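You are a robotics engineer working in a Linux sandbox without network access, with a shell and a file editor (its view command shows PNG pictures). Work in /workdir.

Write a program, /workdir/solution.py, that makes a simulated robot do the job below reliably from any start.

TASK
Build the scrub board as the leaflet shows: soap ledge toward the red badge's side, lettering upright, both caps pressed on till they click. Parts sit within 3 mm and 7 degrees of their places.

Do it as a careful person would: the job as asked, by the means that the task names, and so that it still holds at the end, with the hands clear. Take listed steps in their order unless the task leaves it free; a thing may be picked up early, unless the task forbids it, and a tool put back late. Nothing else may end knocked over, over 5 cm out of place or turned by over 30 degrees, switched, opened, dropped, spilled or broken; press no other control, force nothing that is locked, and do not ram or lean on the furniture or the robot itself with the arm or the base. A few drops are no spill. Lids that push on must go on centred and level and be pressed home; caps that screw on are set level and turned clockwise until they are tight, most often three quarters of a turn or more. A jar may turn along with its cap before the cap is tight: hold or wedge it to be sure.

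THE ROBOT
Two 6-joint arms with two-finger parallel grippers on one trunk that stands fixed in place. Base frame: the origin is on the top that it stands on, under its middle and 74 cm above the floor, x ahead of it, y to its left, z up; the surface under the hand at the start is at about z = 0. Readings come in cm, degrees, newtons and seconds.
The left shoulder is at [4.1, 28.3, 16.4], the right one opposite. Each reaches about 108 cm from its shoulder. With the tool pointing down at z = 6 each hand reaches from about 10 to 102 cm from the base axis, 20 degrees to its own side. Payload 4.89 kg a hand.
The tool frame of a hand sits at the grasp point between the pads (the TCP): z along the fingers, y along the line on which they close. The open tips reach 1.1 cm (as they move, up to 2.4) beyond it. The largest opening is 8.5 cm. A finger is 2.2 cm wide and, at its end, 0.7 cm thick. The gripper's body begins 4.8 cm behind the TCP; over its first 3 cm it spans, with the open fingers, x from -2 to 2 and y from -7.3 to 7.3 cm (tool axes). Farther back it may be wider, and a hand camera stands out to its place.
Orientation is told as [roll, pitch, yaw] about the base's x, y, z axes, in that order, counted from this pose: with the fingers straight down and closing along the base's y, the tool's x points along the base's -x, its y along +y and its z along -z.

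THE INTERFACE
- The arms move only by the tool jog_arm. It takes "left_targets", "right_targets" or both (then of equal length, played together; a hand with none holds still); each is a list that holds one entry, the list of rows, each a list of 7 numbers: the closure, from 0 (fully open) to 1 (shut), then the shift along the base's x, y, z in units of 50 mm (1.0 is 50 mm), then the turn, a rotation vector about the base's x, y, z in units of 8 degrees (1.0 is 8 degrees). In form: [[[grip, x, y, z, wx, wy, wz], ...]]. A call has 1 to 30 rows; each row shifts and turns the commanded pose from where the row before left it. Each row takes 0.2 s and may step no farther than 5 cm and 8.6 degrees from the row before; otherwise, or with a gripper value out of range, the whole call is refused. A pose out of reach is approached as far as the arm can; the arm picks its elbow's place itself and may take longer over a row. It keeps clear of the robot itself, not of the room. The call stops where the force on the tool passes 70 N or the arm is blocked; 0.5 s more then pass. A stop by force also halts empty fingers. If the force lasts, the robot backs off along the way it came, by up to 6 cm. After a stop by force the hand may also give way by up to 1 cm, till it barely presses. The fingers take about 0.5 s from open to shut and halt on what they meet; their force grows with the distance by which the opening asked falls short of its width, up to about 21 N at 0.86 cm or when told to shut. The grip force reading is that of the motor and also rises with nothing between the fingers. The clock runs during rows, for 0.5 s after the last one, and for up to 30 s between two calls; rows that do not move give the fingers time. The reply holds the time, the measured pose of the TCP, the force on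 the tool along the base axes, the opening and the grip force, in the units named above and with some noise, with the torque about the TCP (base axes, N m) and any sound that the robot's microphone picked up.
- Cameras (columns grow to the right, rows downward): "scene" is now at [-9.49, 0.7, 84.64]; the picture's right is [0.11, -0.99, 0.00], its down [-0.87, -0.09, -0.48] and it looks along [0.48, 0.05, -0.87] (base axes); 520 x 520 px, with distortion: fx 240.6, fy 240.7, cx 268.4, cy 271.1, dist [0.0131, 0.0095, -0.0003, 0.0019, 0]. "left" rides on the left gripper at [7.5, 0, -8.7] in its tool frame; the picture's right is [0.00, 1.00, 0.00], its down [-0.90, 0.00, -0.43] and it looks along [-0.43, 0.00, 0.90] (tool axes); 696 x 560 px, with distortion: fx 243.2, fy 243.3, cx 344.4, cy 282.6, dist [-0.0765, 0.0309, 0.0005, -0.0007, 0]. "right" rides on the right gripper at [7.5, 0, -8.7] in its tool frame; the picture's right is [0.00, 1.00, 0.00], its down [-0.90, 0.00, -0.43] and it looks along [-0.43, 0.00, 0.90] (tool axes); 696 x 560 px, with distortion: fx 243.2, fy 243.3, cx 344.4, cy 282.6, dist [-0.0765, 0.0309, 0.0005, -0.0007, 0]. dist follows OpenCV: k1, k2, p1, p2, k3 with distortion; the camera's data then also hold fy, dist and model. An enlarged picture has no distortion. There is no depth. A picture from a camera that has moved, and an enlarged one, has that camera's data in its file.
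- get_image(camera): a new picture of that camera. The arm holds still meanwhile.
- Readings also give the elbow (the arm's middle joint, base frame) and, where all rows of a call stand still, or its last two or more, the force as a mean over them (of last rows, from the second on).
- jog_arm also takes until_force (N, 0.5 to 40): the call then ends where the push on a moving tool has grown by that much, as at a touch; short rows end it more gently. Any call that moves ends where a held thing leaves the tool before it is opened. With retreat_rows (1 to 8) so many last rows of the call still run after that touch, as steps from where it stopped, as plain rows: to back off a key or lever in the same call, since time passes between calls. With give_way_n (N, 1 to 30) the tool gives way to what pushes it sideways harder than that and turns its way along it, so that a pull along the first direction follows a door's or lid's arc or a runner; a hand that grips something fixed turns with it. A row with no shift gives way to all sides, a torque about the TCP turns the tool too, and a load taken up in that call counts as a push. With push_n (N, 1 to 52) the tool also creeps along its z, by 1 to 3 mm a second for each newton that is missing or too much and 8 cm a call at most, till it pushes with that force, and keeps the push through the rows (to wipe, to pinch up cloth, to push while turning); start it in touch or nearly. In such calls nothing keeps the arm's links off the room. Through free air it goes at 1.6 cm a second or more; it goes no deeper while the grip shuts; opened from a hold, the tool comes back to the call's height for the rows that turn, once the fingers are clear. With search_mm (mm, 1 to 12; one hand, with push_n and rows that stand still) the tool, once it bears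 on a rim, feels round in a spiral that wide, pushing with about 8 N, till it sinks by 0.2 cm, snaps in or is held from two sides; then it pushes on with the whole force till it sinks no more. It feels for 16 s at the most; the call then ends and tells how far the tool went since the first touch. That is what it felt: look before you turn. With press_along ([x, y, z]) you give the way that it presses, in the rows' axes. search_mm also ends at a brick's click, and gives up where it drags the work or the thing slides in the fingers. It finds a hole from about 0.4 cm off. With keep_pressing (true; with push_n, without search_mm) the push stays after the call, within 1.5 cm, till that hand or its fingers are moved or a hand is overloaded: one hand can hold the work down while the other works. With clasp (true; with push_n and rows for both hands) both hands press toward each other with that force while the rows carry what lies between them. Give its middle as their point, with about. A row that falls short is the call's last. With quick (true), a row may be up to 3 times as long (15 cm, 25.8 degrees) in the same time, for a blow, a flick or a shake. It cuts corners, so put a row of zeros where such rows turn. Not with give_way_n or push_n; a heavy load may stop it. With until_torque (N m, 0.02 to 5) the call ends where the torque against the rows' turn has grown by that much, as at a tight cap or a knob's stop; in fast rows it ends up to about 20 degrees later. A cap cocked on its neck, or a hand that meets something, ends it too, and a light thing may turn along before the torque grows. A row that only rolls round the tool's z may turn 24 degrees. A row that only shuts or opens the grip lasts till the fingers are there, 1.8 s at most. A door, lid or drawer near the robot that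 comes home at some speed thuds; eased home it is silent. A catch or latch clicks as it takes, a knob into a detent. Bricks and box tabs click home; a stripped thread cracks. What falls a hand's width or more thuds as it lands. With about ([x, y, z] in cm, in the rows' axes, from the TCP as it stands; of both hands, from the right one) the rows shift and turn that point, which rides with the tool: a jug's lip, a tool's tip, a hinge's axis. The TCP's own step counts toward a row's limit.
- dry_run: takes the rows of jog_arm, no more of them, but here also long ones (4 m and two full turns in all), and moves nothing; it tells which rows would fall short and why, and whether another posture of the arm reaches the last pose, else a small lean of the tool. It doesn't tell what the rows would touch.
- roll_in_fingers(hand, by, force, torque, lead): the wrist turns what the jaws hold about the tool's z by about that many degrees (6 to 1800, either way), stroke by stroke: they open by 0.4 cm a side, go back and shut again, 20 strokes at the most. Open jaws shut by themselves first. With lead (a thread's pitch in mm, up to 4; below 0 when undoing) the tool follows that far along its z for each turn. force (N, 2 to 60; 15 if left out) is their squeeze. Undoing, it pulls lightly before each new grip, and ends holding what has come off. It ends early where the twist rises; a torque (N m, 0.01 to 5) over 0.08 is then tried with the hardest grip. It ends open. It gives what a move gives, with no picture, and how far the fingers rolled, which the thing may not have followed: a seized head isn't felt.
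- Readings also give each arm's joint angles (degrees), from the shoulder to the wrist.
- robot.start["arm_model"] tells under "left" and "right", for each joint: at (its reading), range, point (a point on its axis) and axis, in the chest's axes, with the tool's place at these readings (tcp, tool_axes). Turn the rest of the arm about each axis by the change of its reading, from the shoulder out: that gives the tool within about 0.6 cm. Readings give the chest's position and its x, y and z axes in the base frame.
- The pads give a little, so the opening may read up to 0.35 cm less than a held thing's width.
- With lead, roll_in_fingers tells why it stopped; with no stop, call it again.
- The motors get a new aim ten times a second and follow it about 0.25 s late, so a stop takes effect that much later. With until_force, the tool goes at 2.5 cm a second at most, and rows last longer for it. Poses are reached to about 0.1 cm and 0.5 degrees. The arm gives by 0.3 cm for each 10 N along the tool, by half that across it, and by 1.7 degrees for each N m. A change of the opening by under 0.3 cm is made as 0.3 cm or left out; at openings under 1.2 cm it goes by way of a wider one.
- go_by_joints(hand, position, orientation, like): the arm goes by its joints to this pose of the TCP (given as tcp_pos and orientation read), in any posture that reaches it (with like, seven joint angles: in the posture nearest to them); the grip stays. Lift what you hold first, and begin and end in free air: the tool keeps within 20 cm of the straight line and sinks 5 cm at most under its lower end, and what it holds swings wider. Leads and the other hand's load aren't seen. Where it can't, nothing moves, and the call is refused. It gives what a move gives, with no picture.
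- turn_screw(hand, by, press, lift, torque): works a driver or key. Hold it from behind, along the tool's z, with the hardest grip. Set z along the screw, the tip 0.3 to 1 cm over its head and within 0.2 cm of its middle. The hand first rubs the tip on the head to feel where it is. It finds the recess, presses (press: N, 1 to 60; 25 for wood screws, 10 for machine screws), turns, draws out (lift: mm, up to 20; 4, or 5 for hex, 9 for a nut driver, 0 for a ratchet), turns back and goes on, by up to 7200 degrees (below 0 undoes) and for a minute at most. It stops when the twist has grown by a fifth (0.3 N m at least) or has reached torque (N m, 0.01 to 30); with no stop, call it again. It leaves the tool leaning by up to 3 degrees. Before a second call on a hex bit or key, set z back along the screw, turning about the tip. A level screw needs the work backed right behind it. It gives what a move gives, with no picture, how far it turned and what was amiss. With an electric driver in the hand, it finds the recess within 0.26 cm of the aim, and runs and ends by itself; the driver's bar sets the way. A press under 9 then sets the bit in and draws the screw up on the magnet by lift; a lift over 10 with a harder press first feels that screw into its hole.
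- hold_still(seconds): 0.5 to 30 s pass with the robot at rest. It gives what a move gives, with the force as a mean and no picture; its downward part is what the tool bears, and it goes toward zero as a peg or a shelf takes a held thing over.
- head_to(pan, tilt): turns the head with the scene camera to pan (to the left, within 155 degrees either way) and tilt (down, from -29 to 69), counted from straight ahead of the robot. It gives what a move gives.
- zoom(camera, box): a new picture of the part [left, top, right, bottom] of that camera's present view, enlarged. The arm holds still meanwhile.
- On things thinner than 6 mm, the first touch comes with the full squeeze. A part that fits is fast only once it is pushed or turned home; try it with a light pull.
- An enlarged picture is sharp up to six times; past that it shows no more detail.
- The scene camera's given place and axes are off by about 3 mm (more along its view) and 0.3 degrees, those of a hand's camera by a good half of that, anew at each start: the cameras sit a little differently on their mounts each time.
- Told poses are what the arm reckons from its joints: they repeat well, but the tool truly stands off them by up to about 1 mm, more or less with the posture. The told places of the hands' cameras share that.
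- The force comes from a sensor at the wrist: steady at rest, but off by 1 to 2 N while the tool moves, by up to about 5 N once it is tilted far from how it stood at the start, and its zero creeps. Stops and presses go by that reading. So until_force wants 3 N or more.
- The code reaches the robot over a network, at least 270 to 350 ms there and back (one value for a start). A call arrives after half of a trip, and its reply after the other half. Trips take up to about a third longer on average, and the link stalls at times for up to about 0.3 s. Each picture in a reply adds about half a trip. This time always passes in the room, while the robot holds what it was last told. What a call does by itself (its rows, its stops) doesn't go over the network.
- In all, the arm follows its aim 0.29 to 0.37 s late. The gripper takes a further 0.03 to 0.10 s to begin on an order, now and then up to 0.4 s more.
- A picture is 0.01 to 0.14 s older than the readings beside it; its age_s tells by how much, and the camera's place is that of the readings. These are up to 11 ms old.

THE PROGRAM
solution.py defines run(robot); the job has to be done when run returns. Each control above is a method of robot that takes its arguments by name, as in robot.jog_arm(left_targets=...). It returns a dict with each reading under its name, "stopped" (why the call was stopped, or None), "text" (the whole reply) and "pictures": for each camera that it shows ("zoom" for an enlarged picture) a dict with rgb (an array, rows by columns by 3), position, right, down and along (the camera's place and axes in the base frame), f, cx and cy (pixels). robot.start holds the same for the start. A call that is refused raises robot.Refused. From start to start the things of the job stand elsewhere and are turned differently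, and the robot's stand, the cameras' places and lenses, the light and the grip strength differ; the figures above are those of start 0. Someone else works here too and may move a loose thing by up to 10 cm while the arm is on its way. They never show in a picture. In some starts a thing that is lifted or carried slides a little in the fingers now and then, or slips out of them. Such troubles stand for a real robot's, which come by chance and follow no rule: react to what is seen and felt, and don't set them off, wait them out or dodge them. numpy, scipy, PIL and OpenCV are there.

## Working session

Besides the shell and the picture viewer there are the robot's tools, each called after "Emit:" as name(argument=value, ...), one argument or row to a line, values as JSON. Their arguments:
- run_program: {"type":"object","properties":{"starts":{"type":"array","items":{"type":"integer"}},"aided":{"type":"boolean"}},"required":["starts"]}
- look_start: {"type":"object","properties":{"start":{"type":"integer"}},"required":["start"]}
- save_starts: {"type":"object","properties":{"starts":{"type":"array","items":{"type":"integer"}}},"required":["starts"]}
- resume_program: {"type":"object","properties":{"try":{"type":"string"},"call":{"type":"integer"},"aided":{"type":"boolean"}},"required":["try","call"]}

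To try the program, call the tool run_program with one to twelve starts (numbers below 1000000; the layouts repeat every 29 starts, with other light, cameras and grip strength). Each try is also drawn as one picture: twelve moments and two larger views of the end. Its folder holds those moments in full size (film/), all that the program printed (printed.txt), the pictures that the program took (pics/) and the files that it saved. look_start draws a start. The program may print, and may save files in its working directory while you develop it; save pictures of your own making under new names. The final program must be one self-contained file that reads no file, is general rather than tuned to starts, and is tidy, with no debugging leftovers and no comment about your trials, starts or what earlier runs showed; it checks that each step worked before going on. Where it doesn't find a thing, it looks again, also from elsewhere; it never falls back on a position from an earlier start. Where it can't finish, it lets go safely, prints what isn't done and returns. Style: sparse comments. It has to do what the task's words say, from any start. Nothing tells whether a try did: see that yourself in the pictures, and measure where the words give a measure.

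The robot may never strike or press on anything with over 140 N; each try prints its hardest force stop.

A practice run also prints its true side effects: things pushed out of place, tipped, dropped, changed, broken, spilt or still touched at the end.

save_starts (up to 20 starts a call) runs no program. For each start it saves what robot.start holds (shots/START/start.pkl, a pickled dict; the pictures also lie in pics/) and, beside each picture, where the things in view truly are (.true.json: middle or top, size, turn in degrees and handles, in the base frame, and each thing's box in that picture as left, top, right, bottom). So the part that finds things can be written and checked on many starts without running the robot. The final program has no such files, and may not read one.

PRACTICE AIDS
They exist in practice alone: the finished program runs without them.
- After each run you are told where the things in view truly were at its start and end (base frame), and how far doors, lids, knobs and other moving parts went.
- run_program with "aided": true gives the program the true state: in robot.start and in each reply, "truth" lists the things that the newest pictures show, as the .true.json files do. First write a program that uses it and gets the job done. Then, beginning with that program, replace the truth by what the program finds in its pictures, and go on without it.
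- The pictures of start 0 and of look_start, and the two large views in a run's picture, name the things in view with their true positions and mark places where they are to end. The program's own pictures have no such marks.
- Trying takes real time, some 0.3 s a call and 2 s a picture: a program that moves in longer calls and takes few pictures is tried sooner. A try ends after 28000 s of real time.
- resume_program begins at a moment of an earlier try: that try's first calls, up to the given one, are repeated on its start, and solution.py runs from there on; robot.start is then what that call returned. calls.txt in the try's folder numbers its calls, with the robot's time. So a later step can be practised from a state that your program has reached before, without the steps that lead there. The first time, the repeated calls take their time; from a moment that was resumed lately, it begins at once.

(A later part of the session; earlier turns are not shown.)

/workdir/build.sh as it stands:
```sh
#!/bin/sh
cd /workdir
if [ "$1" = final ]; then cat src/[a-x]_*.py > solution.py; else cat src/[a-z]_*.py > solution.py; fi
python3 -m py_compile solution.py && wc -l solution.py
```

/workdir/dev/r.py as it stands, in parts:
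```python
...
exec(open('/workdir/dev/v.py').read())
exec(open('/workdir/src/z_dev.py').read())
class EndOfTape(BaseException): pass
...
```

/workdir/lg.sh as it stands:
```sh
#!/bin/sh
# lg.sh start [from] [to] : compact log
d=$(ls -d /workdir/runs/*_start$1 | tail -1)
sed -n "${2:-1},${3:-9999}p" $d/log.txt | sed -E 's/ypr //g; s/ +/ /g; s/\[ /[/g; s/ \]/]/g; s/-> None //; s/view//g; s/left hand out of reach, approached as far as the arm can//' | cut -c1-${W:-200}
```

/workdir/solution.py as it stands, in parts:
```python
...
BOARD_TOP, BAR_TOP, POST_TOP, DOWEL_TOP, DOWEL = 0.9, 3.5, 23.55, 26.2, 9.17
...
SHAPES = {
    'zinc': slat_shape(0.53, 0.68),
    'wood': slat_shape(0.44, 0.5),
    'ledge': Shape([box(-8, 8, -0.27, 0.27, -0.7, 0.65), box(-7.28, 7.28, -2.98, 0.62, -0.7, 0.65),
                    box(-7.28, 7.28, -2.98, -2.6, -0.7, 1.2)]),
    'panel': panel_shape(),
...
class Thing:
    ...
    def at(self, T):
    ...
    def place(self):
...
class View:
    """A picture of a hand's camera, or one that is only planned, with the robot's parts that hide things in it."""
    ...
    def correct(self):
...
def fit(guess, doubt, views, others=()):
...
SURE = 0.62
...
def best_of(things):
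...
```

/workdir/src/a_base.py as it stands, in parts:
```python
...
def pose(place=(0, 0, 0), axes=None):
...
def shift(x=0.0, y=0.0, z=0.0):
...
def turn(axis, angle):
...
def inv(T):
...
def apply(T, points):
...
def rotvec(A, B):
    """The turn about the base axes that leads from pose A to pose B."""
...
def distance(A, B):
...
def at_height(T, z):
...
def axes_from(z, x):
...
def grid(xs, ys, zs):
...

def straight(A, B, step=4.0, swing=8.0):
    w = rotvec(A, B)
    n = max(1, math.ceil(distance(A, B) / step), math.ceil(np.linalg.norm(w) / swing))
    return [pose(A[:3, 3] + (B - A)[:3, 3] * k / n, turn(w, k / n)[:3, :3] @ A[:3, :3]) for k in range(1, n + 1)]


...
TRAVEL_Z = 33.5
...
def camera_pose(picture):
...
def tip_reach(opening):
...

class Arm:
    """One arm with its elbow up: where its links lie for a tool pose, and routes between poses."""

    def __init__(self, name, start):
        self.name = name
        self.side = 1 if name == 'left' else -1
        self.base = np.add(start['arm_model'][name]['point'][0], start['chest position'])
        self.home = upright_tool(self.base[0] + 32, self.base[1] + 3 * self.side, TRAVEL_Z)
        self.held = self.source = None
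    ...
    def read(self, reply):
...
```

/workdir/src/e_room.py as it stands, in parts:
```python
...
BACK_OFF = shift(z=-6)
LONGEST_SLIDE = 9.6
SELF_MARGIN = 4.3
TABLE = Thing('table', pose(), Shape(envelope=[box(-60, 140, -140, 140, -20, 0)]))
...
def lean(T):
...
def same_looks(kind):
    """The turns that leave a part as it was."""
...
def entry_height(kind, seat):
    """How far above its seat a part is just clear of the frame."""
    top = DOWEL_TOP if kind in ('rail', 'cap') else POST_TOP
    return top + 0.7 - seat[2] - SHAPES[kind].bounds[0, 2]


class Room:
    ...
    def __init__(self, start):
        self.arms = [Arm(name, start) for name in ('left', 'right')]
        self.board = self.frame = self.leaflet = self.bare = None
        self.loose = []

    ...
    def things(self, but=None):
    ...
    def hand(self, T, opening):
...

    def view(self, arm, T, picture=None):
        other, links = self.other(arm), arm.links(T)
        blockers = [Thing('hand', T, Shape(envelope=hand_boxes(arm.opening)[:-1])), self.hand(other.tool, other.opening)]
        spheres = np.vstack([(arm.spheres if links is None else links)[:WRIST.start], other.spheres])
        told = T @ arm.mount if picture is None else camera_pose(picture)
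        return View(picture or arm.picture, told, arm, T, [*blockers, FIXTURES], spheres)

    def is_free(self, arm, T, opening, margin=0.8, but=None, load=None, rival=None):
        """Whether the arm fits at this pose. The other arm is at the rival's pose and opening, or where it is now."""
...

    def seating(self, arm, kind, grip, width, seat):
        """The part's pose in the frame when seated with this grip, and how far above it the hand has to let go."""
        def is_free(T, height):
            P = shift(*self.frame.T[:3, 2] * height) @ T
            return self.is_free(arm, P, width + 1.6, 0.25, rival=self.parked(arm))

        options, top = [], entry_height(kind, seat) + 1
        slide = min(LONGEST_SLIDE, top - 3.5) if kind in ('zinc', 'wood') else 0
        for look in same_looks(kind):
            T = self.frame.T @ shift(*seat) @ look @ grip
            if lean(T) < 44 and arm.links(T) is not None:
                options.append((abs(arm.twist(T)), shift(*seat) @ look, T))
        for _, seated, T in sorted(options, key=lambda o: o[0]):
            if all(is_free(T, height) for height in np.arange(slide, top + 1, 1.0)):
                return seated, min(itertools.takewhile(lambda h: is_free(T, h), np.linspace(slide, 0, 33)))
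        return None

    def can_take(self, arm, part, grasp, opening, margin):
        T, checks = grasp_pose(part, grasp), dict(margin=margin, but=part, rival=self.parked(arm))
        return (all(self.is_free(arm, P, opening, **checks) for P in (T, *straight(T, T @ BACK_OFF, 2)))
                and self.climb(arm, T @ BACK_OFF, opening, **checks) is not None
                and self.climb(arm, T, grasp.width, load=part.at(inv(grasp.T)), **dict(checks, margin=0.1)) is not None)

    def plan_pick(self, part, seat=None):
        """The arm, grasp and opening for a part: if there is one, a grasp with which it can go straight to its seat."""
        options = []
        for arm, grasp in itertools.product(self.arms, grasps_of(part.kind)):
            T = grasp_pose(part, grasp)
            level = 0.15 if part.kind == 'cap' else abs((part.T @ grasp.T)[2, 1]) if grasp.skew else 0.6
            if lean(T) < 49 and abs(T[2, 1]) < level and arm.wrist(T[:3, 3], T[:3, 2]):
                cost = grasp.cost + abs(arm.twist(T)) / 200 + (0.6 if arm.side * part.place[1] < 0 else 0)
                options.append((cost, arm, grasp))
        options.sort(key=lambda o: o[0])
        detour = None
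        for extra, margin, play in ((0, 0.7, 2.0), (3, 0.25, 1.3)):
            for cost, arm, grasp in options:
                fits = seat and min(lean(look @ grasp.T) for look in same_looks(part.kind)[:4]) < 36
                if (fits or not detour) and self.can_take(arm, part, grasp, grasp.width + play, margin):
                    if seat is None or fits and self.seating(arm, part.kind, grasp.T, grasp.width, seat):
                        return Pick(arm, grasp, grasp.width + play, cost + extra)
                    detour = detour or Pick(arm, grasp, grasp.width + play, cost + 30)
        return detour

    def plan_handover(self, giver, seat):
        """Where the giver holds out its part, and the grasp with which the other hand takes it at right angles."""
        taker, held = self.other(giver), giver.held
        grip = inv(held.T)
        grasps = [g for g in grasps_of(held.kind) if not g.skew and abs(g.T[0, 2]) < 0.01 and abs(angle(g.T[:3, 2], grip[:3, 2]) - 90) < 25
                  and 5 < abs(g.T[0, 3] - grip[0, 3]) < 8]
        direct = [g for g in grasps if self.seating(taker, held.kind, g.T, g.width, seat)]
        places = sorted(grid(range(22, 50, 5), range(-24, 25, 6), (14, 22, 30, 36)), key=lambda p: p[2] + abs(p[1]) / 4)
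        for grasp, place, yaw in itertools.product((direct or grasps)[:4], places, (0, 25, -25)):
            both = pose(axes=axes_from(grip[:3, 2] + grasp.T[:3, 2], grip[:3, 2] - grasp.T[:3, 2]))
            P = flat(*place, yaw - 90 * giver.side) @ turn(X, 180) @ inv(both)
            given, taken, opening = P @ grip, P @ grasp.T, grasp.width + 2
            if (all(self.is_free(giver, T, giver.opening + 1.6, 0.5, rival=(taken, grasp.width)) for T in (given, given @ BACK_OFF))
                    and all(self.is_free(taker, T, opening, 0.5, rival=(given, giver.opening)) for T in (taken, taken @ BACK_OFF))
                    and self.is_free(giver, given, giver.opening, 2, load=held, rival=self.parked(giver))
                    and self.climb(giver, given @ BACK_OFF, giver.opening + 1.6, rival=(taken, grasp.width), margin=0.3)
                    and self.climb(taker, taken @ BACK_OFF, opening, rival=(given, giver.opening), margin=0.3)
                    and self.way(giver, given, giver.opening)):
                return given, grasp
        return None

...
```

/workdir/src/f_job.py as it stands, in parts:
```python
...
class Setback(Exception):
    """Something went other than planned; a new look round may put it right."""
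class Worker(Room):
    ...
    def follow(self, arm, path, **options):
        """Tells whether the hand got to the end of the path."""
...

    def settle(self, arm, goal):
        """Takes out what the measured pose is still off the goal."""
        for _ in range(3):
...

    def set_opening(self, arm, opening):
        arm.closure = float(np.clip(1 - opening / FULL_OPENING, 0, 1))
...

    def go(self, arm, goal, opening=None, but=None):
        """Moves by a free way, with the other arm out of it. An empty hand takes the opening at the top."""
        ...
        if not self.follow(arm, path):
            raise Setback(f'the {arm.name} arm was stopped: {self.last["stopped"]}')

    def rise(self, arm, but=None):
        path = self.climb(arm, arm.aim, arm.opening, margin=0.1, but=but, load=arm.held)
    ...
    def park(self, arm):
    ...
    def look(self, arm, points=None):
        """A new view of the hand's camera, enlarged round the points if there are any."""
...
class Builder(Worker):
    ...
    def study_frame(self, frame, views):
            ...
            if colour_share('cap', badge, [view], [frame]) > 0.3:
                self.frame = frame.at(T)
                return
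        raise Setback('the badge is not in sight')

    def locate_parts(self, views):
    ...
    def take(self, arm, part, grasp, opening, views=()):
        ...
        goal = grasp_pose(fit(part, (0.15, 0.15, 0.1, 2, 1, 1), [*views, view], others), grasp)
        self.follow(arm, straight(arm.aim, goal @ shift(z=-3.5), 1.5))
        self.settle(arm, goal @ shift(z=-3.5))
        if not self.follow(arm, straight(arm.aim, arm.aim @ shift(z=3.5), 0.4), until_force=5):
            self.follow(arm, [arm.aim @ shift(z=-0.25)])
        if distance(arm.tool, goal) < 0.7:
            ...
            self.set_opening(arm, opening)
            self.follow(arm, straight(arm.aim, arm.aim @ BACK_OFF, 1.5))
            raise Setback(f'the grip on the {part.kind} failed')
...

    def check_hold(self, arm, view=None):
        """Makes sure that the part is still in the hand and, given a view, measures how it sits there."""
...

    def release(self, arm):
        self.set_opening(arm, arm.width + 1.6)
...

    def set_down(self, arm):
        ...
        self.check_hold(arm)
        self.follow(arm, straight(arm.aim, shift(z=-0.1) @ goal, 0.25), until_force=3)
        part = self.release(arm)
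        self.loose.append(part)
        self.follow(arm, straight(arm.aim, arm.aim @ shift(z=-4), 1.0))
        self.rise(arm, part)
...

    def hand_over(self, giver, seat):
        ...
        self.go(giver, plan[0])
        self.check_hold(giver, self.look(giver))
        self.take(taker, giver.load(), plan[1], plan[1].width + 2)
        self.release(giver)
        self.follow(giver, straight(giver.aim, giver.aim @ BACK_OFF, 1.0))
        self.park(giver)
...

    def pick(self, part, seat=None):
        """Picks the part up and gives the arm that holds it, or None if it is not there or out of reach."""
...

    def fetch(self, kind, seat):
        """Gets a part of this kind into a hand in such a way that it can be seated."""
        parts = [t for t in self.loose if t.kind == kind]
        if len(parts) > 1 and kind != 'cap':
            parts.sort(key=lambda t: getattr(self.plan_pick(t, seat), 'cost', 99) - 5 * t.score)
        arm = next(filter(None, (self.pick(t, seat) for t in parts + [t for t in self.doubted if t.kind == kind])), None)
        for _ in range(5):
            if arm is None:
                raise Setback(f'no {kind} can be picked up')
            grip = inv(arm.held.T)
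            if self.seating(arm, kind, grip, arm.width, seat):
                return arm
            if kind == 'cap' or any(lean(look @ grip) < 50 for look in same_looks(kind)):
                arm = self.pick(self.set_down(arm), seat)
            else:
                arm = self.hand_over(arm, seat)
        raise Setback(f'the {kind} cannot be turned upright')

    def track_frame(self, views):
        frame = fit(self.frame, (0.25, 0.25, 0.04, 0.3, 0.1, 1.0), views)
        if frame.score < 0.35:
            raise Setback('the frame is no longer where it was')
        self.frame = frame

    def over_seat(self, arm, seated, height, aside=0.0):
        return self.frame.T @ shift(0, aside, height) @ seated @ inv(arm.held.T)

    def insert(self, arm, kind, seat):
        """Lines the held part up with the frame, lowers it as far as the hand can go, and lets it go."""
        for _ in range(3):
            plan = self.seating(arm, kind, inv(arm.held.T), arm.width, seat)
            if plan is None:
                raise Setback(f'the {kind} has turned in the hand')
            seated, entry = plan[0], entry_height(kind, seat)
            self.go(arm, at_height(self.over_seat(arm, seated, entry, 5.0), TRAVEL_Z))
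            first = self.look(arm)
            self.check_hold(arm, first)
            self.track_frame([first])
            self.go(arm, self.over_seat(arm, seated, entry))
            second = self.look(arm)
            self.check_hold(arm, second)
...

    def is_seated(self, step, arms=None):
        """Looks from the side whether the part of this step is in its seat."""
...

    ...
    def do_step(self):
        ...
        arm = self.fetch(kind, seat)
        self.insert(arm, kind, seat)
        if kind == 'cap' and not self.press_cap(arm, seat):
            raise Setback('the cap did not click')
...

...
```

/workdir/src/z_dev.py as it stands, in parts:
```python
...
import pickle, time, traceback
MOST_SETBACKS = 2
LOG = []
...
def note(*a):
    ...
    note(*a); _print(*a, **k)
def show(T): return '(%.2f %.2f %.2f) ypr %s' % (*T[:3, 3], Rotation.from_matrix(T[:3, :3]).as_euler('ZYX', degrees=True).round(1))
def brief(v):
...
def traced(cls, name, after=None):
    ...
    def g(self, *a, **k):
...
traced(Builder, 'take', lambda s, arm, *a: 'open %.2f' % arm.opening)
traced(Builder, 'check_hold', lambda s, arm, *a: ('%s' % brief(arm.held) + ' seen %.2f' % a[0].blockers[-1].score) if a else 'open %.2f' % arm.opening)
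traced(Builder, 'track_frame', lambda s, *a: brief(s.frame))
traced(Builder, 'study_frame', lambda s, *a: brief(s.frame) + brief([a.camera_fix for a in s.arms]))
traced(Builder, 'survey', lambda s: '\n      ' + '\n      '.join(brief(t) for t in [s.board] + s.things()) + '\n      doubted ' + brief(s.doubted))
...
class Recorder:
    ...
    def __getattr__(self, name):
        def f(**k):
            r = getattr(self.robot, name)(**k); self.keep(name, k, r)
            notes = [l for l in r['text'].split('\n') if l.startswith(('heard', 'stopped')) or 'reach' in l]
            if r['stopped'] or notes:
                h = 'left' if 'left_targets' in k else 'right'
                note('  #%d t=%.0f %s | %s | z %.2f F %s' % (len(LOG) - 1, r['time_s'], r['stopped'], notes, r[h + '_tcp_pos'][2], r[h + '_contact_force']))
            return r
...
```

```bash
cd /workdir && python3 - <<'E'
import re
def sub(f,a,b,n=1):
    s=open(f).read(); assert s.count(a)>=1,(f,a); open(f,'w').write(s.replace(a,b) if n==0 else s.replace(a,b,n))
def cut(f,a,b,new):
    s=open(f).read(); i=s.index(a); j=s.index(b,i); open(f,'w').write(s[:i]+new+s[j:])
open('dev/ed.py','w').write('''def sub(f,a,b,n=1):
    f='/workdir/src/'+f; s=open(f).read(); assert s.count(a)>=1,(f,a); open(f,'w').write(s.replace(a,b) if n==0 else s.replace(a,b,n))
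def cut(f,a,b,new):
    f='/workdir/src/'+f; s=open(f).read(); i=s.index(a); j=s.index(b,i+1) if b else len(s); open(f,'w').write(s[:i]+new+s[j:])
''')
exec(open('dev/ed.py').read())
cut('a_base.py','def straight(','\n\n# ----','''def between(A, B, share):
    return pose(A[:3, 3] + (B - A)[:3, 3] * share, turn(rotvec(A, B), share)[:3, :3] @ A[:3, :3])


def straight(A, B, step=4.0, swing=8.0):
    n = max(1, math.ceil(distance(A, B) / step), math.ceil(np.linalg.norm(rotvec(A, B)) / swing))
    return [between(A, B, k / n) for k in range(1, n + 1)]
''')
sub('a_base.py','class Arm:','''class Head:
    """The scene camera. Its tool pose is the correction of its told place."""

    def __init__(self, start):
        self.name, self.picture, self.tool, self.camera_fix = 'scene', start['pictures']['scene'], pose(), np.zeros(6)


class Arm:''')
sub('e_room.py',"        self.board = self.frame = self.leaflet","        self.head = Head(start)\n        self.board = self.frame = self.leaflet")
sub('e_room.py',"""    def view(self, arm, T, picture=None):
""","""    def view(self, arm, T, picture=None):
        if arm is self.head:
            picture = picture or arm.picture
            return View(picture, T @ camera_pose(picture), arm, T, [self.hand(a.tool, a.opening) for a in self.arms],
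                        np.vstack([a.spheres for a in self.arms]))
""")
sub('e_room.py',"def seating(self, arm, kind, grip, width, seat):","def seating(self, arm, kind, grip, width, seat, margin=0.15):")
sub('e_room.py',"width + 1.6, 0.25, rival","width + 1.6, margin, rival")
sub('e_room.py',"self.seating(arm, part.kind, grasp.T, grasp.width, seat):","self.seating(arm, part.kind, grasp.T, grasp.width, seat, 0.35):")
sub('e_room.py',"self.seating(taker, held.kind, g.T, g.width, seat)]","self.seating(taker, held.kind, g.T, g.width, seat, 0.35)]")
sub('e_room.py',"    def can_take(",'''    def way_in(self, arm, seated):
        """Dips one end of a slanted part in its groove, shifts it home and levels it, so that the other end fits."""
        flush = shift(z=entry_height(arm.held.kind, seated[:3, 3]) - ENTRY_GAP) @ seated @ inv(arm.held.T)
        for end in np.array([-1, 1]) * (1 if flush[0, 3] > 0 else -1):
            corner = shift(8 * end, 0, POST_TOP)
            stops = [self.frame.T @ shift(out * end, 0, -depth) @ corner @ turn(Y, slant * end) @ inv(corner) @ flush
                     for out, depth, slant in ((-0.25, -ENTRY_GAP, 5), (-0.25, 0.7, 5), (0.12, 0.7, 5), (0.12, 0.9, 0), (0, 1.2, 0))]
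            if all(self.is_free(arm, T, arm.opening, 0.1) for T in stops):
                break
        return stops

    def can_take(''')
sub('e_room.py',"return top + 0.7 - seat[2]","return top + ENTRY_GAP - seat[2]")
sub('e_room.py',"LONGEST_SLIDE = 9.6\n","ENTRY_GAP = 0.7\nLONGEST_SLIDE = 9.6\n")

cut('f_job.py','    def settle(','    def set_opening','''    def move(self, arm, *stops, step=2.0, **options):
        legs = [straight(A, B, step, min(8.0, 8 * step)) for A, B in zip((arm.aim, *stops), stops)]
        return self.follow(arm, sum(legs, []), **options)

''')
sub('f_job.py',"""was stopped: {self.last["stopped"]}')
""","""was stopped: {self.last["stopped"]}')
        arm.aim = between(arm.aim, arm.tool, 0.5)
""")
sub('f_job.py',"""        self.follow(arm, straight(arm.aim, goal @ shift(z=-3.5), 1.5))
        self.settle(arm, goal @ shift(z=-3.5))
        if not self.follow(arm, straight(arm.aim, arm.aim @ shift(z=3.5), 0.4), until_force=5):
""","""        self.move(arm, goal @ shift(z=-3.5), step=1.0)
        if not self.move(arm, goal, step=0.4, until_force=5):
""")
sub('f_job.py',"self.follow(arm, straight(arm.aim, arm.aim @ BACK_OFF, 1.5))","self.move(arm, arm.aim @ BACK_OFF, step=1.5)")
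sub('f_job.py',"self.follow(arm, straight(arm.aim, shift(z=-0.1) @ goal, 0.25), until_force=3)","self.move(arm, shift(z=-0.1) @ goal, step=0.25, until_force=3)")
sub('f_job.py',"self.follow(arm, straight(arm.aim, arm.aim @ shift(z=-4), 1.0))","self.move(arm, arm.aim @ shift(z=-4), step=1.0)")
sub('f_job.py',"self.follow(giver, straight(giver.aim, giver.aim @ BACK_OFF, 1.0))","self.move(giver, giver.aim @ BACK_OFF, step=1.0)")
sub('f_job.py',"self.check_hold(giver, self.look(giver))","self.check_hold(giver, [self.look(giver), self.look(self.head, giver.load().corners)])")
cut('f_job.py','    def check_hold(','    def release(','''    def check_hold(self, arm, views=()):
        """Makes sure that the part is still in the hand and, given views, measures how it sits there."""
        kind = arm.held.kind
        if arm.opening < arm.width - 0.6:
            arm.held = None
            raise Setback(f'the {kind} slipped out')
        if not views:
            return
        load, others = arm.load(), self.things()
        closing = np.abs(arm.held.T[1, :3])
        if kind == 'cap':
            load.T = pose(load.place, axes_from(load.T[:3, 2], np.cross(arm.tool[:3, 1], load.T[:3, 2])))
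            closing = Y
        doubt = np.hstack([0.03 + 0.2 * (1 - closing), 0.4 + 2 * closing])
        seen = fit(load, doubt, views, others)
        if seen.score < SURE:
            swung = [load.at(arm.tool @ turn(Y, a) @ inv(arm.tool) @ load.T) for a in range(-30, 31, 6)]
            seen = best_of([seen, *(fit(t, doubt * (1 + 1.5 * (doubt == doubt[:3].max())), views, others) for t in swung)])
        if seen.score < 0.3:
            raise Setback(f'the {kind} is not seen in the hand')
        arm.held = seen.at(inv(arm.tool) @ seen.T)
        arm.held.score = seen.score

''')
cut('f_job.py','    def fetch(','    def is_seated(','''    def fetch(self, kind, seat):
        parts = [t for t in self.loose if t.kind == kind]
        if len(parts) > 1 and kind != 'cap':
            parts.sort(key=lambda t: getattr(self.plan_pick(t, seat), 'cost', 99) - 5 * t.score)
        return next(filter(None, (self.pick(t, seat) for t in parts + [t for t in self.doubted if t.kind == kind])), None)

    def regrip(self, arm, seat):
        if arm.held.kind == 'cap' or any(lean(look @ inv(arm.held.T)) < 50 for look in same_looks(arm.held.kind)):
            return self.pick(self.set_down(arm), seat)
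        return self.hand_over(arm, seat)

    def head_view(self, doubt=(0.15, 0.15, 0.15, 0.1, 0.1, 0.2)):
        """A view of the frame from the head, shifted so that it shows the frame where the hands see it."""
        view = self.look(self.head, apply(self.frame.T, grid([-11, 11], [-3, 3], [12, 30])))
        seen = fit(self.frame, doubt, [view], [arm.load() for arm in self.arms if arm.held])
        if seen.score < 0.4:
            return []
        change = self.frame.T @ inv(seen.T)
        self.head.tool, view.told = change @ self.head.tool, change @ view.told
        view.correct()
        return [view]

    def line_up(self, arm, earlier=()):
        """Measures the frame and the held part together. Gives the hand's view."""
        view = self.look(arm)
        view.blockers.append(arm.load())
        frame = fit(self.frame, (0.25, 0.25, 0.04, 0.3, 0.1, 1.0), [*earlier, view])
        if frame.score < 0.35:
            raise Setback('the frame is no longer where it was')
        self.frame = frame
        view.blockers.pop()
        self.check_hold(arm, [view, *self.head_view()])
        view.blockers.append(arm.load())
        return view

    def over_seat(self, arm, seated, height, aside=0.0):
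        return self.frame.T @ shift(0, aside, height) @ seated @ inv(arm.held.T)

    def insert(self, arm, seat):
        """Lines the held part up with the frame, lowers it as far as the hand can go, and lets it go.
        Tells whether that worked."""
        kind = arm.held.kind
        entry = entry_height(kind, seat)
        for _ in range(3):
            views = []
            for aside in (5.0, 0.0, None):
                plan = self.seating(arm, kind, inv(arm.held.T), arm.width, seat)
                if plan is None:
                    return False
                if aside is not None:
                    goal = self.over_seat(arm, plan[0], entry, aside * np.sign((inv(self.frame.T) @ arm.aim)[1, 3] + 1e-9))
                    self.go(arm, at_height(goal, max(TRAVEL_Z, goal[2, 3])) if aside else goal)
                    views.append(self.line_up(arm, views))
            went_in = self.lower(arm, *plan, entry)
            top = self.over_seat(arm, plan[0], entry + 1.5)
            if went_in:
                self.release(arm)
            self.move(arm, shift(*self.frame.T[:3, 2] * ((top - arm.aim)[:3, 3] @ self.frame.T[:3, 2])) @ arm.aim)
            if went_in:
                return True
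        return False

    def lower(self, arm, seated, lowest, entry):
        """Tells whether the part went in. It is checked once its ends should be in the frame."""
        def descend(*stops, step=0.25, force=4):
            self.move(arm, *stops, step=step, until_force=force)
            self.check_hold(arm)
            return (inv(self.frame.T @ shift(*seated[:3, 3])) @ arm.load().T)[2, 3]

        inside, kind = entry - ENTRY_GAP - 1.2, arm.held.kind
        if kind == 'cap':
            return descend(self.over_seat(arm, seated, entry), self.over_seat(arm, seated, 0), step=0.2) < entry - ENTRY_GAP - 0.25
        stops = [self.over_seat(arm, seated, h) for h in (entry, inside)] if kind == 'rail' else self.way_in(arm, seated)
        if descend(*stops, force=5) > inside + 0.3:
            return False
        self.check_hold(arm, [self.look(arm), *self.head_view()])
        if np.abs(apply(inv(self.frame.T), arm.load().corners)[:, 2].reshape(2, 4).min(1)
                  - (seated[2, 3] + inside + SHAPES[kind].bounds[0, 2])).max() > 0.7:
            return False
        goal = self.over_seat(arm, seated, lowest or -0.1)
        return any(descend(goal, step=0.5, force=force) < lowest + 0.4 for force in (4, 7))

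    def press_cap(self, arm, seat):
        """Presses the cap with the shut fingertips; tells whether it clicked."""
        top = self.frame.T @ shift(*seat) @ shift(z=1.05 + tip_reach(0))
        T = pose(top[:3, 3], axes_from(-top[:3, 2], arm.aim[:3, 0]))
        self.move(arm, T @ shift(z=-4))
        self.set_opening(arm, 0)
        self.move(arm, T, step=0.3, until_force=4)
        clicked = 'click' in self.last['text']
        for force in (15, 25, 40):
            if not clicked:
                self.follow(arm, [arm.aim] * 8, push_n=force)
                clicked = 'click' in self.last['text']
        self.move(arm, arm.aim @ shift(z=-3), step=1)
        return clicked

''')
sub('f_job.py',"""        self.insert(arm, kind, seat)
""","""        for tries in range(7):
            if arm is None or tries == 6:
                raise Setback(f'the {kind} does not go in' if arm else f'no {kind} can be picked up')
            if self.insert(arm, seat):
                break
            arm = self.regrip(arm, seat)
""")
sub('f_job.py',"""                self.frame = frame.at(T)
""","""                self.frame = frame.at(T)
                self.park(view.arm)
                self.head_view((0.5, 0.5, 0.5, 0.3, 0.3, 0.4))
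""")
sub('z_dev.py',"""traced(Builder, 'check_hold', lambda s, arm, *a: ('%s' % brief(arm.held) + ' seen %.2f' % a[0].blockers[-1].score) if a else 'open %.2f' % arm.opening)
traced(Builder, 'track_frame', lambda s, *a: brief(s.frame))
""","""_ch = Builder.check_hold
def check_hold(self, arm, views=()):
    _ch(self, arm, views)
    if views: note('  #%d hold %s %s F %s' % (len(LOG), brief(views), brief(arm.held), brief(self.frame)[6:]))
Builder.check_hold = check_hold
""")
sub('z_dev.py',"""notes = [l for l in r['text'].split('\\n') if l.startswith(('heard', 'stopped')) or 'reach' in l]""","""notes = [l for l in r['text'].split('\\n') if l.startswith(('heard', 'note')) or 'reach' in l or 'would meet' in l]""")
sub('z_dev.py',"r['time_s'], r['stopped'], notes","r['time_s'], (r['stopped'] or '').replace('the force on the tool changed by as much as was asked','force').split(';')[0], notes")
sub('z_dev.py',"""def show(T): return '(%.2f %.2f %.2f) ypr %s' % (*T[:3, 3], Rotation.from_matrix(T[:3, :3]).as_euler('ZYX', degrees=True).round(1))""","""def show(T): return '(%.2f %.2f %.2f|%.1f %.1f %.1f)' % (*T[:3, 3], *Rotation.from_matrix(T[:3, :3]).as_euler('ZYX', degrees=True))""")
sub('z_dev.py',"MOST_SETBACKS = 2","MOST_SETBACKS = 3")
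E
./build.sh && python3 -m pyflakes solution.py 2>/dev/null | head
```

```text
1624 solution.py
```

Emit:
run_program(
  starts=[17,2,28,22],
  aided=true,
)

```text
start 17: the program ran to its end; ended at 1631 s after 763 calls; force stops 0; side effects: none; picture: runs/016_start17/film.png
truly, at the start (base frame, cm): scrub board frame middle [37.1, 3.0, 14.0], turned -90.0 degrees; zinc slat middle [25.3, 32.5, 1.9], turned 89.0 degrees; zinc slat middle [31.9, -19.2, 1.9], turned -90.0 degrees; zinc slat middle [37.2, 31.0, 1.9], turned 104.0 degrees; zinc slat middle [26.3, -19.2, 1.9], turned -90.0 degrees; wooden slat middle [31.2, 30.7, 1.9], turned -79.0 degrees; wooden slat middle [37.5, -19.2, 1.9], turned -90.0 degrees; wooden slat middle [42.5, 25.2, 1.9], turned -90.0 degrees; soap ledge middle [45.4, -19.2, 1.9], turned -90.0 degrees; head panel middle [48.1, 25.2, 3.1], turned -90.0 degrees; crown rail middle [24.6, 2.2, 1.6], turned -89.0 degrees; dowel cap middle [48.9, 1.6, 2.0], turned 49.0 degrees; dowel cap middle [31.5, 0.0, 2.0], turned -90.0 degrees; scrubber parts board middle [37.1, 3.0, 0.9], turned -90.0 degrees; filter board middle [60.0, -2.0, 68.5], turned -90.0 degrees; scrub board leaflet middle [63.0, -26.6, 13.3], turned -88.0 degrees
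truly, at the end (base frame, cm): scrub board frame middle [37.1, 3.0, 14.0], turned -90.0 degrees; zinc slat middle [37.1, 2.9, 11.5], turned 90.0 degrees; zinc slat middle [37.1, 3.0, 7.5], turned -90.0 degrees; zinc slat middle [37.1, 2.9, 5.5], turned 90.0 degrees; zinc slat middle [37.1, 3.1, 9.5], turned -90.0 degrees; wooden slat middle [37.1, 2.9, 13.5], turned -90.0 degrees; wooden slat middle [37.1, 3.0, 15.5], turned -90.0 degrees; soap ledge middle [35.9, 3.0, 19.4], turned -90.0 degrees; head panel middle [37.1, 3.0, 22.1], turned -90.0 degrees; crown rail middle [37.1, 3.0, 25.2], turned -90.0 degrees; dowel cap middle [37.1, -6.2, 27.0], turned 59.0 degrees; dowel cap middle [35.0, -23.1, 2.0], turned -153.0 degrees; folded orange t-shirt middle [35.1, 64.0, 3.1], turned -89.0 degrees; folded orange t-shirt middle [36.1, 64.4, 1.0], turned -91.0 degrees; scrub board leaflet middle [63.0, -26.6, 13.3], turned -88.0 degrees; black peg middle [60.7, 59.0, 0.8], turned -82.0 degrees
Step 11: the cap did not click.
Step 11: the cap does not go in.
Step 11: the cap does not go in.
Not done: cap, cap
calls 764 views 275 cpu 145 robot time 1631.0

start 2: the program ran to its end; ended at 709 s after 284 calls; force stops 0; side effects: none; picture: runs/016_start2/film.png
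truly, at the start (base frame, cm): scrub board frame middle [37.1, 8.0, 14.0], turned -90.0 degrees; zinc slat middle [19.4, 23.6, 1.0], turned 85.0 degrees; zinc slat middle [31.9, -14.2, 1.9], turned -90.0 degrees; zinc slat middle [37.1, 30.2, 1.9], turned -90.0 degrees; zinc slat middle [26.3, -14.2, 1.9], turned -90.0 degrees; wooden slat middle [30.1, 38.9, 1.9], turned -63.0 degrees; wooden slat middle [37.5, -14.2, 1.9], turned -90.0 degrees; wooden slat middle [50.5, 10.2, 1.9], turned 129.0 degrees; soap ledge middle [45.4, -14.2, 1.9], turned -90.0 degrees; head panel middle [46.6, 34.8, 3.1], turned -32.0 degrees; crown rail middle [26.1, 8.0, 1.6], turned -90.0 degrees; dowel cap middle [31.5, 11.0, 2.0], turned -90.0 degrees; dowel cap middle [31.5, 5.0, 2.0], turned -90.0 degrees; scrubber parts board middle [37.1, 8.0, 0.9], turned -90.0 degrees; filter board middle [60.0, 3.0, 68.5], turned -90.0 degrees; filter head middle [60.0, 3.0, 77.2], turned -90.0 degrees
truly, at the end (base frame, cm): scrub board frame middle [37.1, 8.0, 14.0], turned -90.0 degrees; zinc slat middle [37.1, 8.0, 11.5], turned 90.0 degrees; zinc slat middle [37.1, 8.1, 7.5], turned -90.0 degrees; zinc slat middle [37.1, 8.0, 9.5], turned -90.0 degrees; zinc slat middle [37.1, 8.0, 5.5], turned -90.0 degrees; wooden slat middle [37.1, 8.0, 17.5], turned -90.0 degrees; wooden slat middle [37.1, 8.1, 15.5], turned -90.0 degrees; wooden slat middle [37.1, 7.9, 13.5], turned 90.0 degrees; soap ledge middle [45.4, -14.2, 1.9], turned -90.0 degrees; head panel middle [46.6, 34.8, 3.1], turned -32.0 degrees; crown rail middle [26.1, 8.0, 1.6], turned -90.0 degrees; dowel cap middle [31.5, 11.0, 2.0], turned -90.0 degrees; dowel cap middle [31.5, 5.0, 2.0], turned -90.0 degrees; folded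 orange t-shirt middle [35.1, 69.0, 3.1], turned -89.0 degrees; folded orange t-shirt middle [36.1, 69.4, 1.0], turned -91.0 degrees; scrub board leaflet middle [64.1, -21.6, 13.3], turned -91.0 degrees
Step 8: no ledge can be picked up.
Step 8: no ledge can be picked up.
Step 8: no ledge can be picked up.
Not done: ledge, panel, rail, cap, cap
calls 285 views 122 cpu 161 robot time 709.0

start 28: the program ran to its end; ended at 657 s after 277 calls; force stops 3, the hardest at 87 N; side effects: none; picture: runs/016_start28/film.png
truly, at the start (base frame, cm): scrub board frame middle [37.1, 3.0, 14.0], turned -90.0 degrees; zinc slat middle [25.8, 30.4, 1.9], turned 66.0 degrees; zinc slat middle [31.9, -19.2, 1.9], turned -90.0 degrees; zinc slat middle [37.1, 25.2, 1.9], turned -90.0 degrees; zinc slat middle [26.3, -19.2, 1.9], turned -90.0 degrees; wooden slat middle [31.7, 25.2, 1.9], turned -90.0 degrees; wooden slat middle [37.5, -19.2, 1.9], turned -90.0 degrees; wooden slat middle [42.7, 27.5, 1.9], turned -96.0 degrees; soap ledge middle [45.4, -19.2, 1.9], turned -90.0 degrees; head panel middle [48.1, 25.2, 3.1], turned -90.0 degrees; crown rail middle [18.2, -4.9, 0.7], turned -83.0 degrees; dowel cap middle [27.3, 3.8, 2.0], turned -92.0 degrees; dowel cap middle [47.9, 3.5, 2.0], turned 3.0 degrees; scrap tray middle [60.0, 20.5, 70.4], turned -90.0 degrees; scrubber parts board middle [37.1, 3.0, 0.9], turned -90.0 degrees; filter board middle [60.0, -2.0, 68.5], turned -90.0 degrees
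truly, at the end (base frame, cm): scrub board frame middle [37.1, 3.0, 14.0], turned -90.0 degrees; zinc slat middle [37.1, 3.0, 11.5], turned 90.0 degrees; zinc slat middle [37.1, 3.0, 7.5], turned -90.0 degrees; zinc slat middle [37.1, 2.9, 5.5], turned -90.0 degrees; zinc slat middle [37.1, 3.1, 9.5], turned -90.0 degrees; wooden slat middle [59.1, 25.1, 1.0], turned 90.0 degrees; wooden slat middle [37.1, 3.0, 13.5], turned -90.0 degrees; wooden slat middle [42.7, 27.5, 1.9], turned -96.0 degrees; soap ledge middle [45.4, -19.2, 1.9], turned -90.0 degrees; head panel middle [48.1, 25.2, 3.1], turned -90.0 degrees; crown rail middle [18.2, -4.9, 0.7], turned -83.0 degrees; dowel cap middle [27.3, 3.8, 2.0], turned -92.0 degrees; dowel cap middle [47.9, 3.5, 2.0], turned 3.0 degrees; folded orange t-shirt middle [35.1, 64.0, 3.1], turned -89.0 degrees; folded orange t-shirt middle [36.1, 64.4, 1.0], turned -91.0 degrees; scrub board leaflet middle [64.0, -27.7, 13.3], turned -90.0 degrees
Step 6: the left arm was stopped: stopped in row 6 (left hand): the force on the tool passed its limit at 87 N (the readings are from after the stop); the commanded pose is now the measured one.
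Step 6: the left arm was stopped: stopped in row 8 (left hand): the force on the tool passed its limit at 71 N (the readings are from after the stop); the commanded pose is now the measured one.
Step 6: the left arm was stopped: stopped in row 8 (left hand): the force on the tool passed its limit at 70 N (the readings are from after the stop); the commanded pose is now the measured one.
Not done: wood, wood, ledge, panel, rail, cap, cap
calls 278 views 115 cpu 113 robot time 657.2

start 22: the program ran to its end; ended at 1775 s after 811 calls; force stops 0; side effects: none; picture: runs/016_start22/film.png
truly, at the start (base frame, cm): scrub board frame middle [32.1, 8.0, 14.0], turned -90.0 degrees; zinc slat middle [10.3, 22.3, 1.0], turned 150.0 degrees; zinc slat middle [26.9, -14.2, 1.9], turned -90.0 degrees; zinc slat middle [32.1, 30.2, 1.9], turned -90.0 degrees; zinc slat middle [21.3, -14.2, 1.9], turned -90.0 degrees; wooden slat middle [26.7, 30.2, 1.9], turned -90.0 degrees; wooden slat middle [32.5, -14.2, 1.9], turned -90.0 degrees; wooden slat middle [38.1, 27.9, 1.9], turned -104.0 degrees; soap ledge middle [40.4, -14.2, 1.9], turned -90.0 degrees; head panel middle [43.1, 30.2, 3.1], turned -90.0 degrees; crown rail middle [21.1, 8.0, 1.6], turned -90.0 degrees; dowel cap middle [43.3, 14.6, 2.0], turned -92.0 degrees; dowel cap middle [43.9, -3.2, 2.0], turned 42.0 degrees; scrub board leaflet middle [57.2, -18.9, 13.3], turned -89.0 degrees; filter board middle [55.0, 3.0, 68.5], turned -90.0 degrees; black peg middle [55.7, 64.0, 0.8], turned -82.0 degrees
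truly, at the end (base frame, cm): scrub board frame middle [32.1, 8.0, 14.0], turned -90.0 degrees; zinc slat middle [32.1, 8.0, 11.5], turned 90.0 degrees; zinc slat middle [32.0, 8.1, 7.5], turned -90.0 degrees; zinc slat middle [32.1, 8.0, 9.5], turned 90.0 degrees; zinc slat middle [32.1, 8.0, 5.5], turned -90.0 degrees; wooden slat middle [32.0, 7.9, 15.5], turned -90.0 degrees; wooden slat middle [32.1, 8.0, 13.5], turned -90.0 degrees; soap ledge middle [30.9, 7.9, 19.4], turned -90.0 degrees; head panel middle [32.0, 8.0, 22.1], turned 90.0 degrees; crown rail middle [32.0, 8.0, 25.2], turned -90.0 degrees; dowel cap middle [32.0, -1.2, 27.0], turned -3.0 degrees; dowel cap middle [35.1, -20.0, 2.0], turned 121.0 degrees; folded orange t-shirt middle [30.1, 69.0, 3.1], turned -89.0 degrees; scrub board leaflet middle [57.2, -18.9, 13.3], turned -89.0 degrees; folded orange t-shirt middle [31.1, 69.4, 1.0], turned -91.0 degrees; black peg middle [55.7, 64.0, 0.8], turned -82.0 degrees
Step 11: the cap did not click.
Step 11: the cap does not go in.
Step 11: the cap does not go in.
Not done: cap, cap
calls 812 views 288 cpu 127 robot time 1775.1
```

```bash
cd /workdir; grep -c "lower.*False" runs/016_*/log.txt; W=170 ./lg.sh 17 | grep -v "^ [a-z]" | grep -n "" | sed -n '3,22p'; echo ...; W=170 ./lg.sh 17 | grep -v "^ [a-z]" | awk '/inspect \[rail/{f=1} f' | head -60
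```

```text
runs/016_start17/log.txt:20
runs/016_start2/log.txt:0
runs/016_start22/log.txt:21
runs/016_start28/log.txt:3
3: #36 inspect [zinc 0.75 (37.16 31.01 1.85|103.6 -0.0 0.4)] -> [zinc 0.73 (37.25 31.01 1.83|103.6 0.1 -0.7), [14, 15]] 
4: #41 take [left, zinc 0.73 (37.25 31.01 1.83|103.6 0.1 -0.7), G[(-2.30 0.00 1.95|-0.0 0.0 180.0) w1.3 c0.0], 3.30, [14, 15]] open 1.33
5: #45 hold [17, 18] zinc 0.69 (2.32 0.05 1.89|-0.2 -0.1 179.8) F 0.79 (37.10 3.00 0.92|-90.0 -0.0 -0.0)
6: #48 hold [19, 20] zinc 0.70 (2.28 0.06 1.90|-0.0 0.0 179.8) F 0.78 (37.11 3.00 0.94|-90.1 -0.0 -0.0)
7: #51 hold [21, 22] zinc 0.67 (2.29 0.03 1.82|-0.2 0.1 179.5) F 0.78 (37.11 3.00 0.94|-90.1 -0.0 -0.0)
8: #52 lower [left, (0.00 0.00 4.50|180.0 0.0 0.0), 9.30, 20.75] -> True 
9: #52 t=140 | ['heard: thud'] | z 16.59 F [0.4, 0.6, 0.1]
10: #56 is_seated [0, [left]] -> True 
11: #61 inspect [zinc 0.70 (31.87 -19.26 1.79|90.0 -0.0 0.2)] -> [zinc 0.77 (31.95 -19.19 1.77|89.9 -0.1 -0.6), [24, 25]] 
12: #66 take [right, zinc 0.77 (31.95 -19.19 1.77|89.9 -0.1 -0.6), G[(2.30 0.00 1.95|180.0 0.0 180.0) w1.3 c0.0], 3.30, [24, 25]] open 1.33
13: #70 hold [27, 28] zinc 0.68 (2.34 0.00 1.72|180.0 0.4 179.7) F 0.67 (37.13 2.95 0.90|-90.1 -0.0 0.1)
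14: #73 hold [29, 30] zinc 0.68 (2.29 0.00 1.77|179.9 0.6 179.6) F 0.70 (37.15 2.98 0.86|-90.0 0.0 0.1)
15: #76 hold [31, 32] zinc 0.68 (2.32 0.02 1.72|-179.9 -0.1 179.6) F 0.70 (37.15 2.98 0.86|-90.0 0.0 0.1)
16: #77 lower [right, (0.00 0.00 6.50|180.0 0.0 0.0), 7.50, 18.75] -> True 
17: #81 is_seated [1, [right]] -> True 
18: #85 inspect [zinc 0.67 (26.25 -19.24 1.84|90.0 0.1 0.3)] -> [zinc 0.79 (26.30 -19.20 1.73|90.0 -0.1 -0.4), [34, 35]] 
19: #90 take [right, zinc 0.79 (26.30 -19.20 1.73|90.0 -0.1 -0.4), G[(2.30 0.00 1.95|180.0 0.0 180.0) w1.3 c0.0], 3.30, [34, 35]] open 1.33
20: #94 hold [37, 38] zinc 0.68 (2.38 0.00 1.79|179.7 0.2 179.8) F 0.72 (37.16 2.96 0.87|-90.1 -0.0 0.2)
21: #97 hold [39, 40] zinc 0.66 (2.32 -0.02 1.88|179.7 0.2 179.8) F 0.72 (37.17 2.97 0.86|-90.0 -0.0 0.2)
22: #100 hold [41, 42] zinc 0.68 (2.33 0.00 1.85|179.9 0.5 179.6) F 0.72 (37.17 2.97 0.86|-90.0 -0.0 0.2)
...
 #274 inspect [rail 0.73 (24.56 2.17 1.55|90.8 -0.0 -0.0)] -> [rail 0.75 (24.63 2.18 1.68|90.8 0.0 -0.0), [112, 113]] 
 #279 take [left, rail 0.75 (24.63 2.18 1.68|90.8 0.0 -0.0), G[(-2.30 0.00 2.09|-0.0 0.0 180.0) w3.0 c0.0], 5.00, [112, 113]] open 3.00
 #283 hold [115, 116] rail 0.68 (2.35 0.01 2.08|-0.1 0.1 -179.9) F 0.68 (37.24 3.05 0.91|-90.0 0.1 0.3)
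 #286 hold [117, 118] rail 0.75 (2.34 0.02 2.21|-0.2 -0.0 179.9) F 0.69 (37.11 3.05 0.89|-90.0 0.2 -0.0)
 #289 hold [119, 120] rail 0.74 (2.35 0.01 2.30|-0.2 0.5 179.6) F 0.69 (37.11 3.05 0.89|-90.0 0.2 -0.0)
 #290 lower [left, (0.00 0.00 24.25|180.0 0.0 0.0), 0.00, 3.35] -> True 
 #294 is_seated [9, [left]] -> True 
 #298 inspect [cap 0.97 (49.00 1.75 1.50|0.0 0.0 0.0)] -> [cap 0.68 (48.95 1.62 2.05|0.0 -0.0 -0.3), [122, 123]] 
 #303 take [left, cap 0.68 (48.95 1.62 2.05|0.0 -0.0 -0.3), G[(0.44 -0.25 1.88|150.0 -15.0 180.0) w2.2 c1.5], 4.20, [122, 123]] open 2.17
 #307 hold [125, 126] cap 0.73 (-0.06 0.00 2.07|-180.0 13.4 179.7) F 0.71 (37.15 3.04 0.92|-90.2 0.1 0.2)
 #310 hold [127, 128] cap 0.80 (-0.21 0.02 2.17|-180.0 10.6 179.6) F 0.74 (37.11 3.02 0.97|-90.2 0.1 0.1)
 #311 lower [left, (9.17 0.00 26.00|60.0 0.0 0.0), 0.00, 1.95] -> True 
 #315 t=709 stopped in row 14 (left hand): force | [] | z 30.55 F [-0.1, -0.3, 0.8]
 #316 t=712 | ['heard: snap'] | z 30.39 F [-2.4, 2.0, 15.1]
 #320 press_cap [left, [9.17, 0, 26.00]] -> False 
Step 11: the cap did not click.
 #353 survey [] 
 #358 inspect [cap 0.98 (31.50 0.00 1.50|0.0 0.0 0.0)] -> [cap 0.82 (31.59 -0.01 1.94|0.0 -0.1 -0.6), [145, 146]] 
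 #364 take [right, cap 0.82 (31.59 -0.01 1.94|0.0 -0.1 -0.6), G[(-0.44 -0.25 1.88|-150.0 15.0 180.0) w2.2 c1.5], 4.20, [145, 146]] open 2.17
 #368 hold [148, 149] cap 0.70 (0.03 0.02 1.82|-180.0 -15.3 179.9) F 0.71 (37.13 2.91 0.99|-90.0 -0.2 -0.0)
 #371 hold [150, 151] cap 0.66 (0.09 -0.01 1.67|-180.0 -15.4 179.9) F 0.73 (37.12 2.91 0.96|-90.1 -0.2 -0.1)
 #371 t=815 stopped in row 3 (right hand): force | [] | z 30.86 F [0.3, -0.3, 1.0]
 #372 lower [right, (9.17 0.00 26.00|120.0 0.0 0.0), 0.00, 1.95] -> False 
 #376 hold [152, 153] cap 0.73 (-0.01 -0.01 1.80|-180.0 -15.6 179.9) F 0.69 (37.14 2.91 0.98|-90.0 -0.2 -0.1)
 #379 hold [154, 155] cap 0.67 (-0.01 -0.02 1.79|-180.0 -15.2 179.9) F 0.72 (37.13 2.91 0.97|-90.0 -0.2 -0.1)
 #379 t=824 stopped in row 4 (right hand): force | [] | z 30.88 F [0.8, 0.1, 1.2]
 #380 lower [right, (9.17 0.00 26.00|120.0 0.0 0.0), 0.00, 1.95] -> False 
 #384 hold [156, 157] cap 0.70 (-0.06 -0.02 1.81|-180.0 -15.4 180.0) F 0.72 (37.15 2.92 0.99|-90.0 -0.3 -0.1)
 #387 hold [158, 159] cap 0.68 (-0.00 0.00 1.81|-180.0 -15.3 180.0) F 0.73 (37.12 2.91 0.97|-90.1 -0.2 -0.1)
 #387 t=832 stopped in row 3 (right hand): force | [] | z 30.88 F [0.7, 0.0, 0.8]
 #388 lower [right, (9.17 0.00 26.00|120.0 0.0 0.0), 0.00, 1.95] -> False 
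 #389 plan_set_down [right] -> (35.00 -22.52 3.69|89.9 15.3 180.0) 
 #391 t=845 stopped in row 9 (right hand): force | [] | z 3.73 F [0.6, 0.0, 0.9]
 #399 inspect [cap 0.00 (34.99 -22.97 1.99|-89.9 0.2 -0.0)] -> [cap 0.88 (35.00 -23.00 1.54|-180.0 0.1 -179.9), [160, 161]] 
 #405 take [right, cap 0.88 (35.00 -23.00 1.54|-180.0 0.1 -179.9), G[(-1.25 0.34 -2.25|-15.0 30.0 0.0) w2.2 c17.0], 4.20, [160, 161]] open 2.20
 #406 plan_set_down [right] -> (36.77 -23.48 3.94|-15.1 45.0 180.0) 
 #408 t=889 stopped in row 9 (right hand): force | [] | z 3.98 F [-0.5, 0.9, 1.9]
 #416 inspect [cap 0.00 (34.98 -23.07 2.16|-60.9 69.1 136.1)] -> [cap 0.71 (35.39 -23.58 1.96|-7.3 87.8 7.3), [163, 164]] 
 #422 take [right, cap 0.71 (35.39 -23.58 1.96|-7.3 87.8 7.3), G[(-1.64 0.00 1.64|180.0 45.0 180.0) w2.2 c4.5], 4.20, [163, 164]] open 2.17
 #423 plan_set_down [right] -> (35.00 -24.64 3.59|-90.1 45.0 -180.0) 
 #424 t=932 stopped in row 9 (right hand): force | [] | z 3.58 F [0.3, 0.6, 2.4]
 #432 inspect [cap 0.00 (34.96 -23.02 1.94|90.1 -0.1 -0.3)] -> [cap 0.85 (34.91 -23.16 2.08|-0.0 -0.2 0.1), [166, 167]] 
 #437 take [right, cap 0.85 (34.91 -23.16 2.08|-0.0 -0.2 0.1), G[(-0.00 -0.00 1.95|-165.0 0.0 -180.0) w2.2 c0.0], 4.20, [166, 167]] open 2.20
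 #441 hold [169, 170] cap 0.72 (-0.02 0.02 2.07|-180.0 2.7 180.0) F 0.75 (37.06 2.82 0.98|-90.2 -0.2 -0.2)
 #444 hold [171, 172] cap 0.71 (0.01 -0.01 1.99|-180.0 2.8 -179.8) F 0.73 (37.07 2.84 1.00|-90.1 -0.2 -0.1)
 #444 t=973 stopped in row 3 (right hand): force | [] | z 31.18 F [0.5, 0.0, 0.6]
 #445 lower [right, (9.17 0.00 26.00|120.0 0.0 0.0), 0.00, 1.95] -> False 
 #449 hold [173, 174] cap 0.75 (-0.03 -0.00 1.95|-180.0 4.2 -179.7) F 0.73 (37.15 2.81 1.00|-89.9 -0.2 -0.0)
 #452 hold [175, 176] cap 0.68 (0.02 -0.03 1.92|-180.0 5.2 -179.7) F 0.73 (37.15 2.86 0.99|-90.1 -0.1 0.0)
 #452 t=982 stopped in row 3 (right hand): force | [] | z 31.18 F [1.2, 0.1, 0.5]
 #453 lower [right, (9.17 0.00 26.00|120.0 0.0 0.0), 0.00, 1.95] -> False 
 #457 hold [177, 178] cap 0.71 (-0.01 -0.03 2.01|-180.0 7.2 -179.7) F 0.76 (37.12 2.82 0.99|-89.8 -0.1 -0.0)
 #460 hold [179, 180] cap 0.62 (0.08 0.01 1.88|180.0 7.6 -179.8) F 0.77 (37.05 2.87 1.03|-90.0 -0.1 -0.1)
 #460 t=991 stopped in row 4 (right hand): force | [] | z 31.12 F [0.5, 0.1, 1.7]
 #461 lower [right, (9.17 0.00 26.00|120.0 0.0 0.0), 0.00, 1.95] -> False 
 #462 plan_set_down [right] -> (35.00 -23.32 3.80|89.9 -7.6 -179.8) 
 #464 t=1003 stopped in row 9 (right hand): force | [] | z 3.97 F [0.4, 0.1, 1.1]
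 #472 inspect [cap 0.00 (34.98 -23.04 2.12|-90.0 0.1 -0.2)] -> [cap 0.88 (35.00 -23.21 2.04|0.0 -0.0 -0.1), [181, 182]] 
 #478 take [right, cap 0.88 (35.00 -23.21 2.04|0.0 -0.0 -0.1), G[(-0.00 -0.00 1.95|-165.0 0.0 -180.0) w2.2 c0.0], 4.20, [181, 182]] open 2.17
 #482 hold [184, 185] cap 0.63 (-0.06 -0.06 2.00|-180.0 0.7 -179.8) F 0.74 (37.07 2.84 1.03|-90.2 -0.1 -0.1)
```

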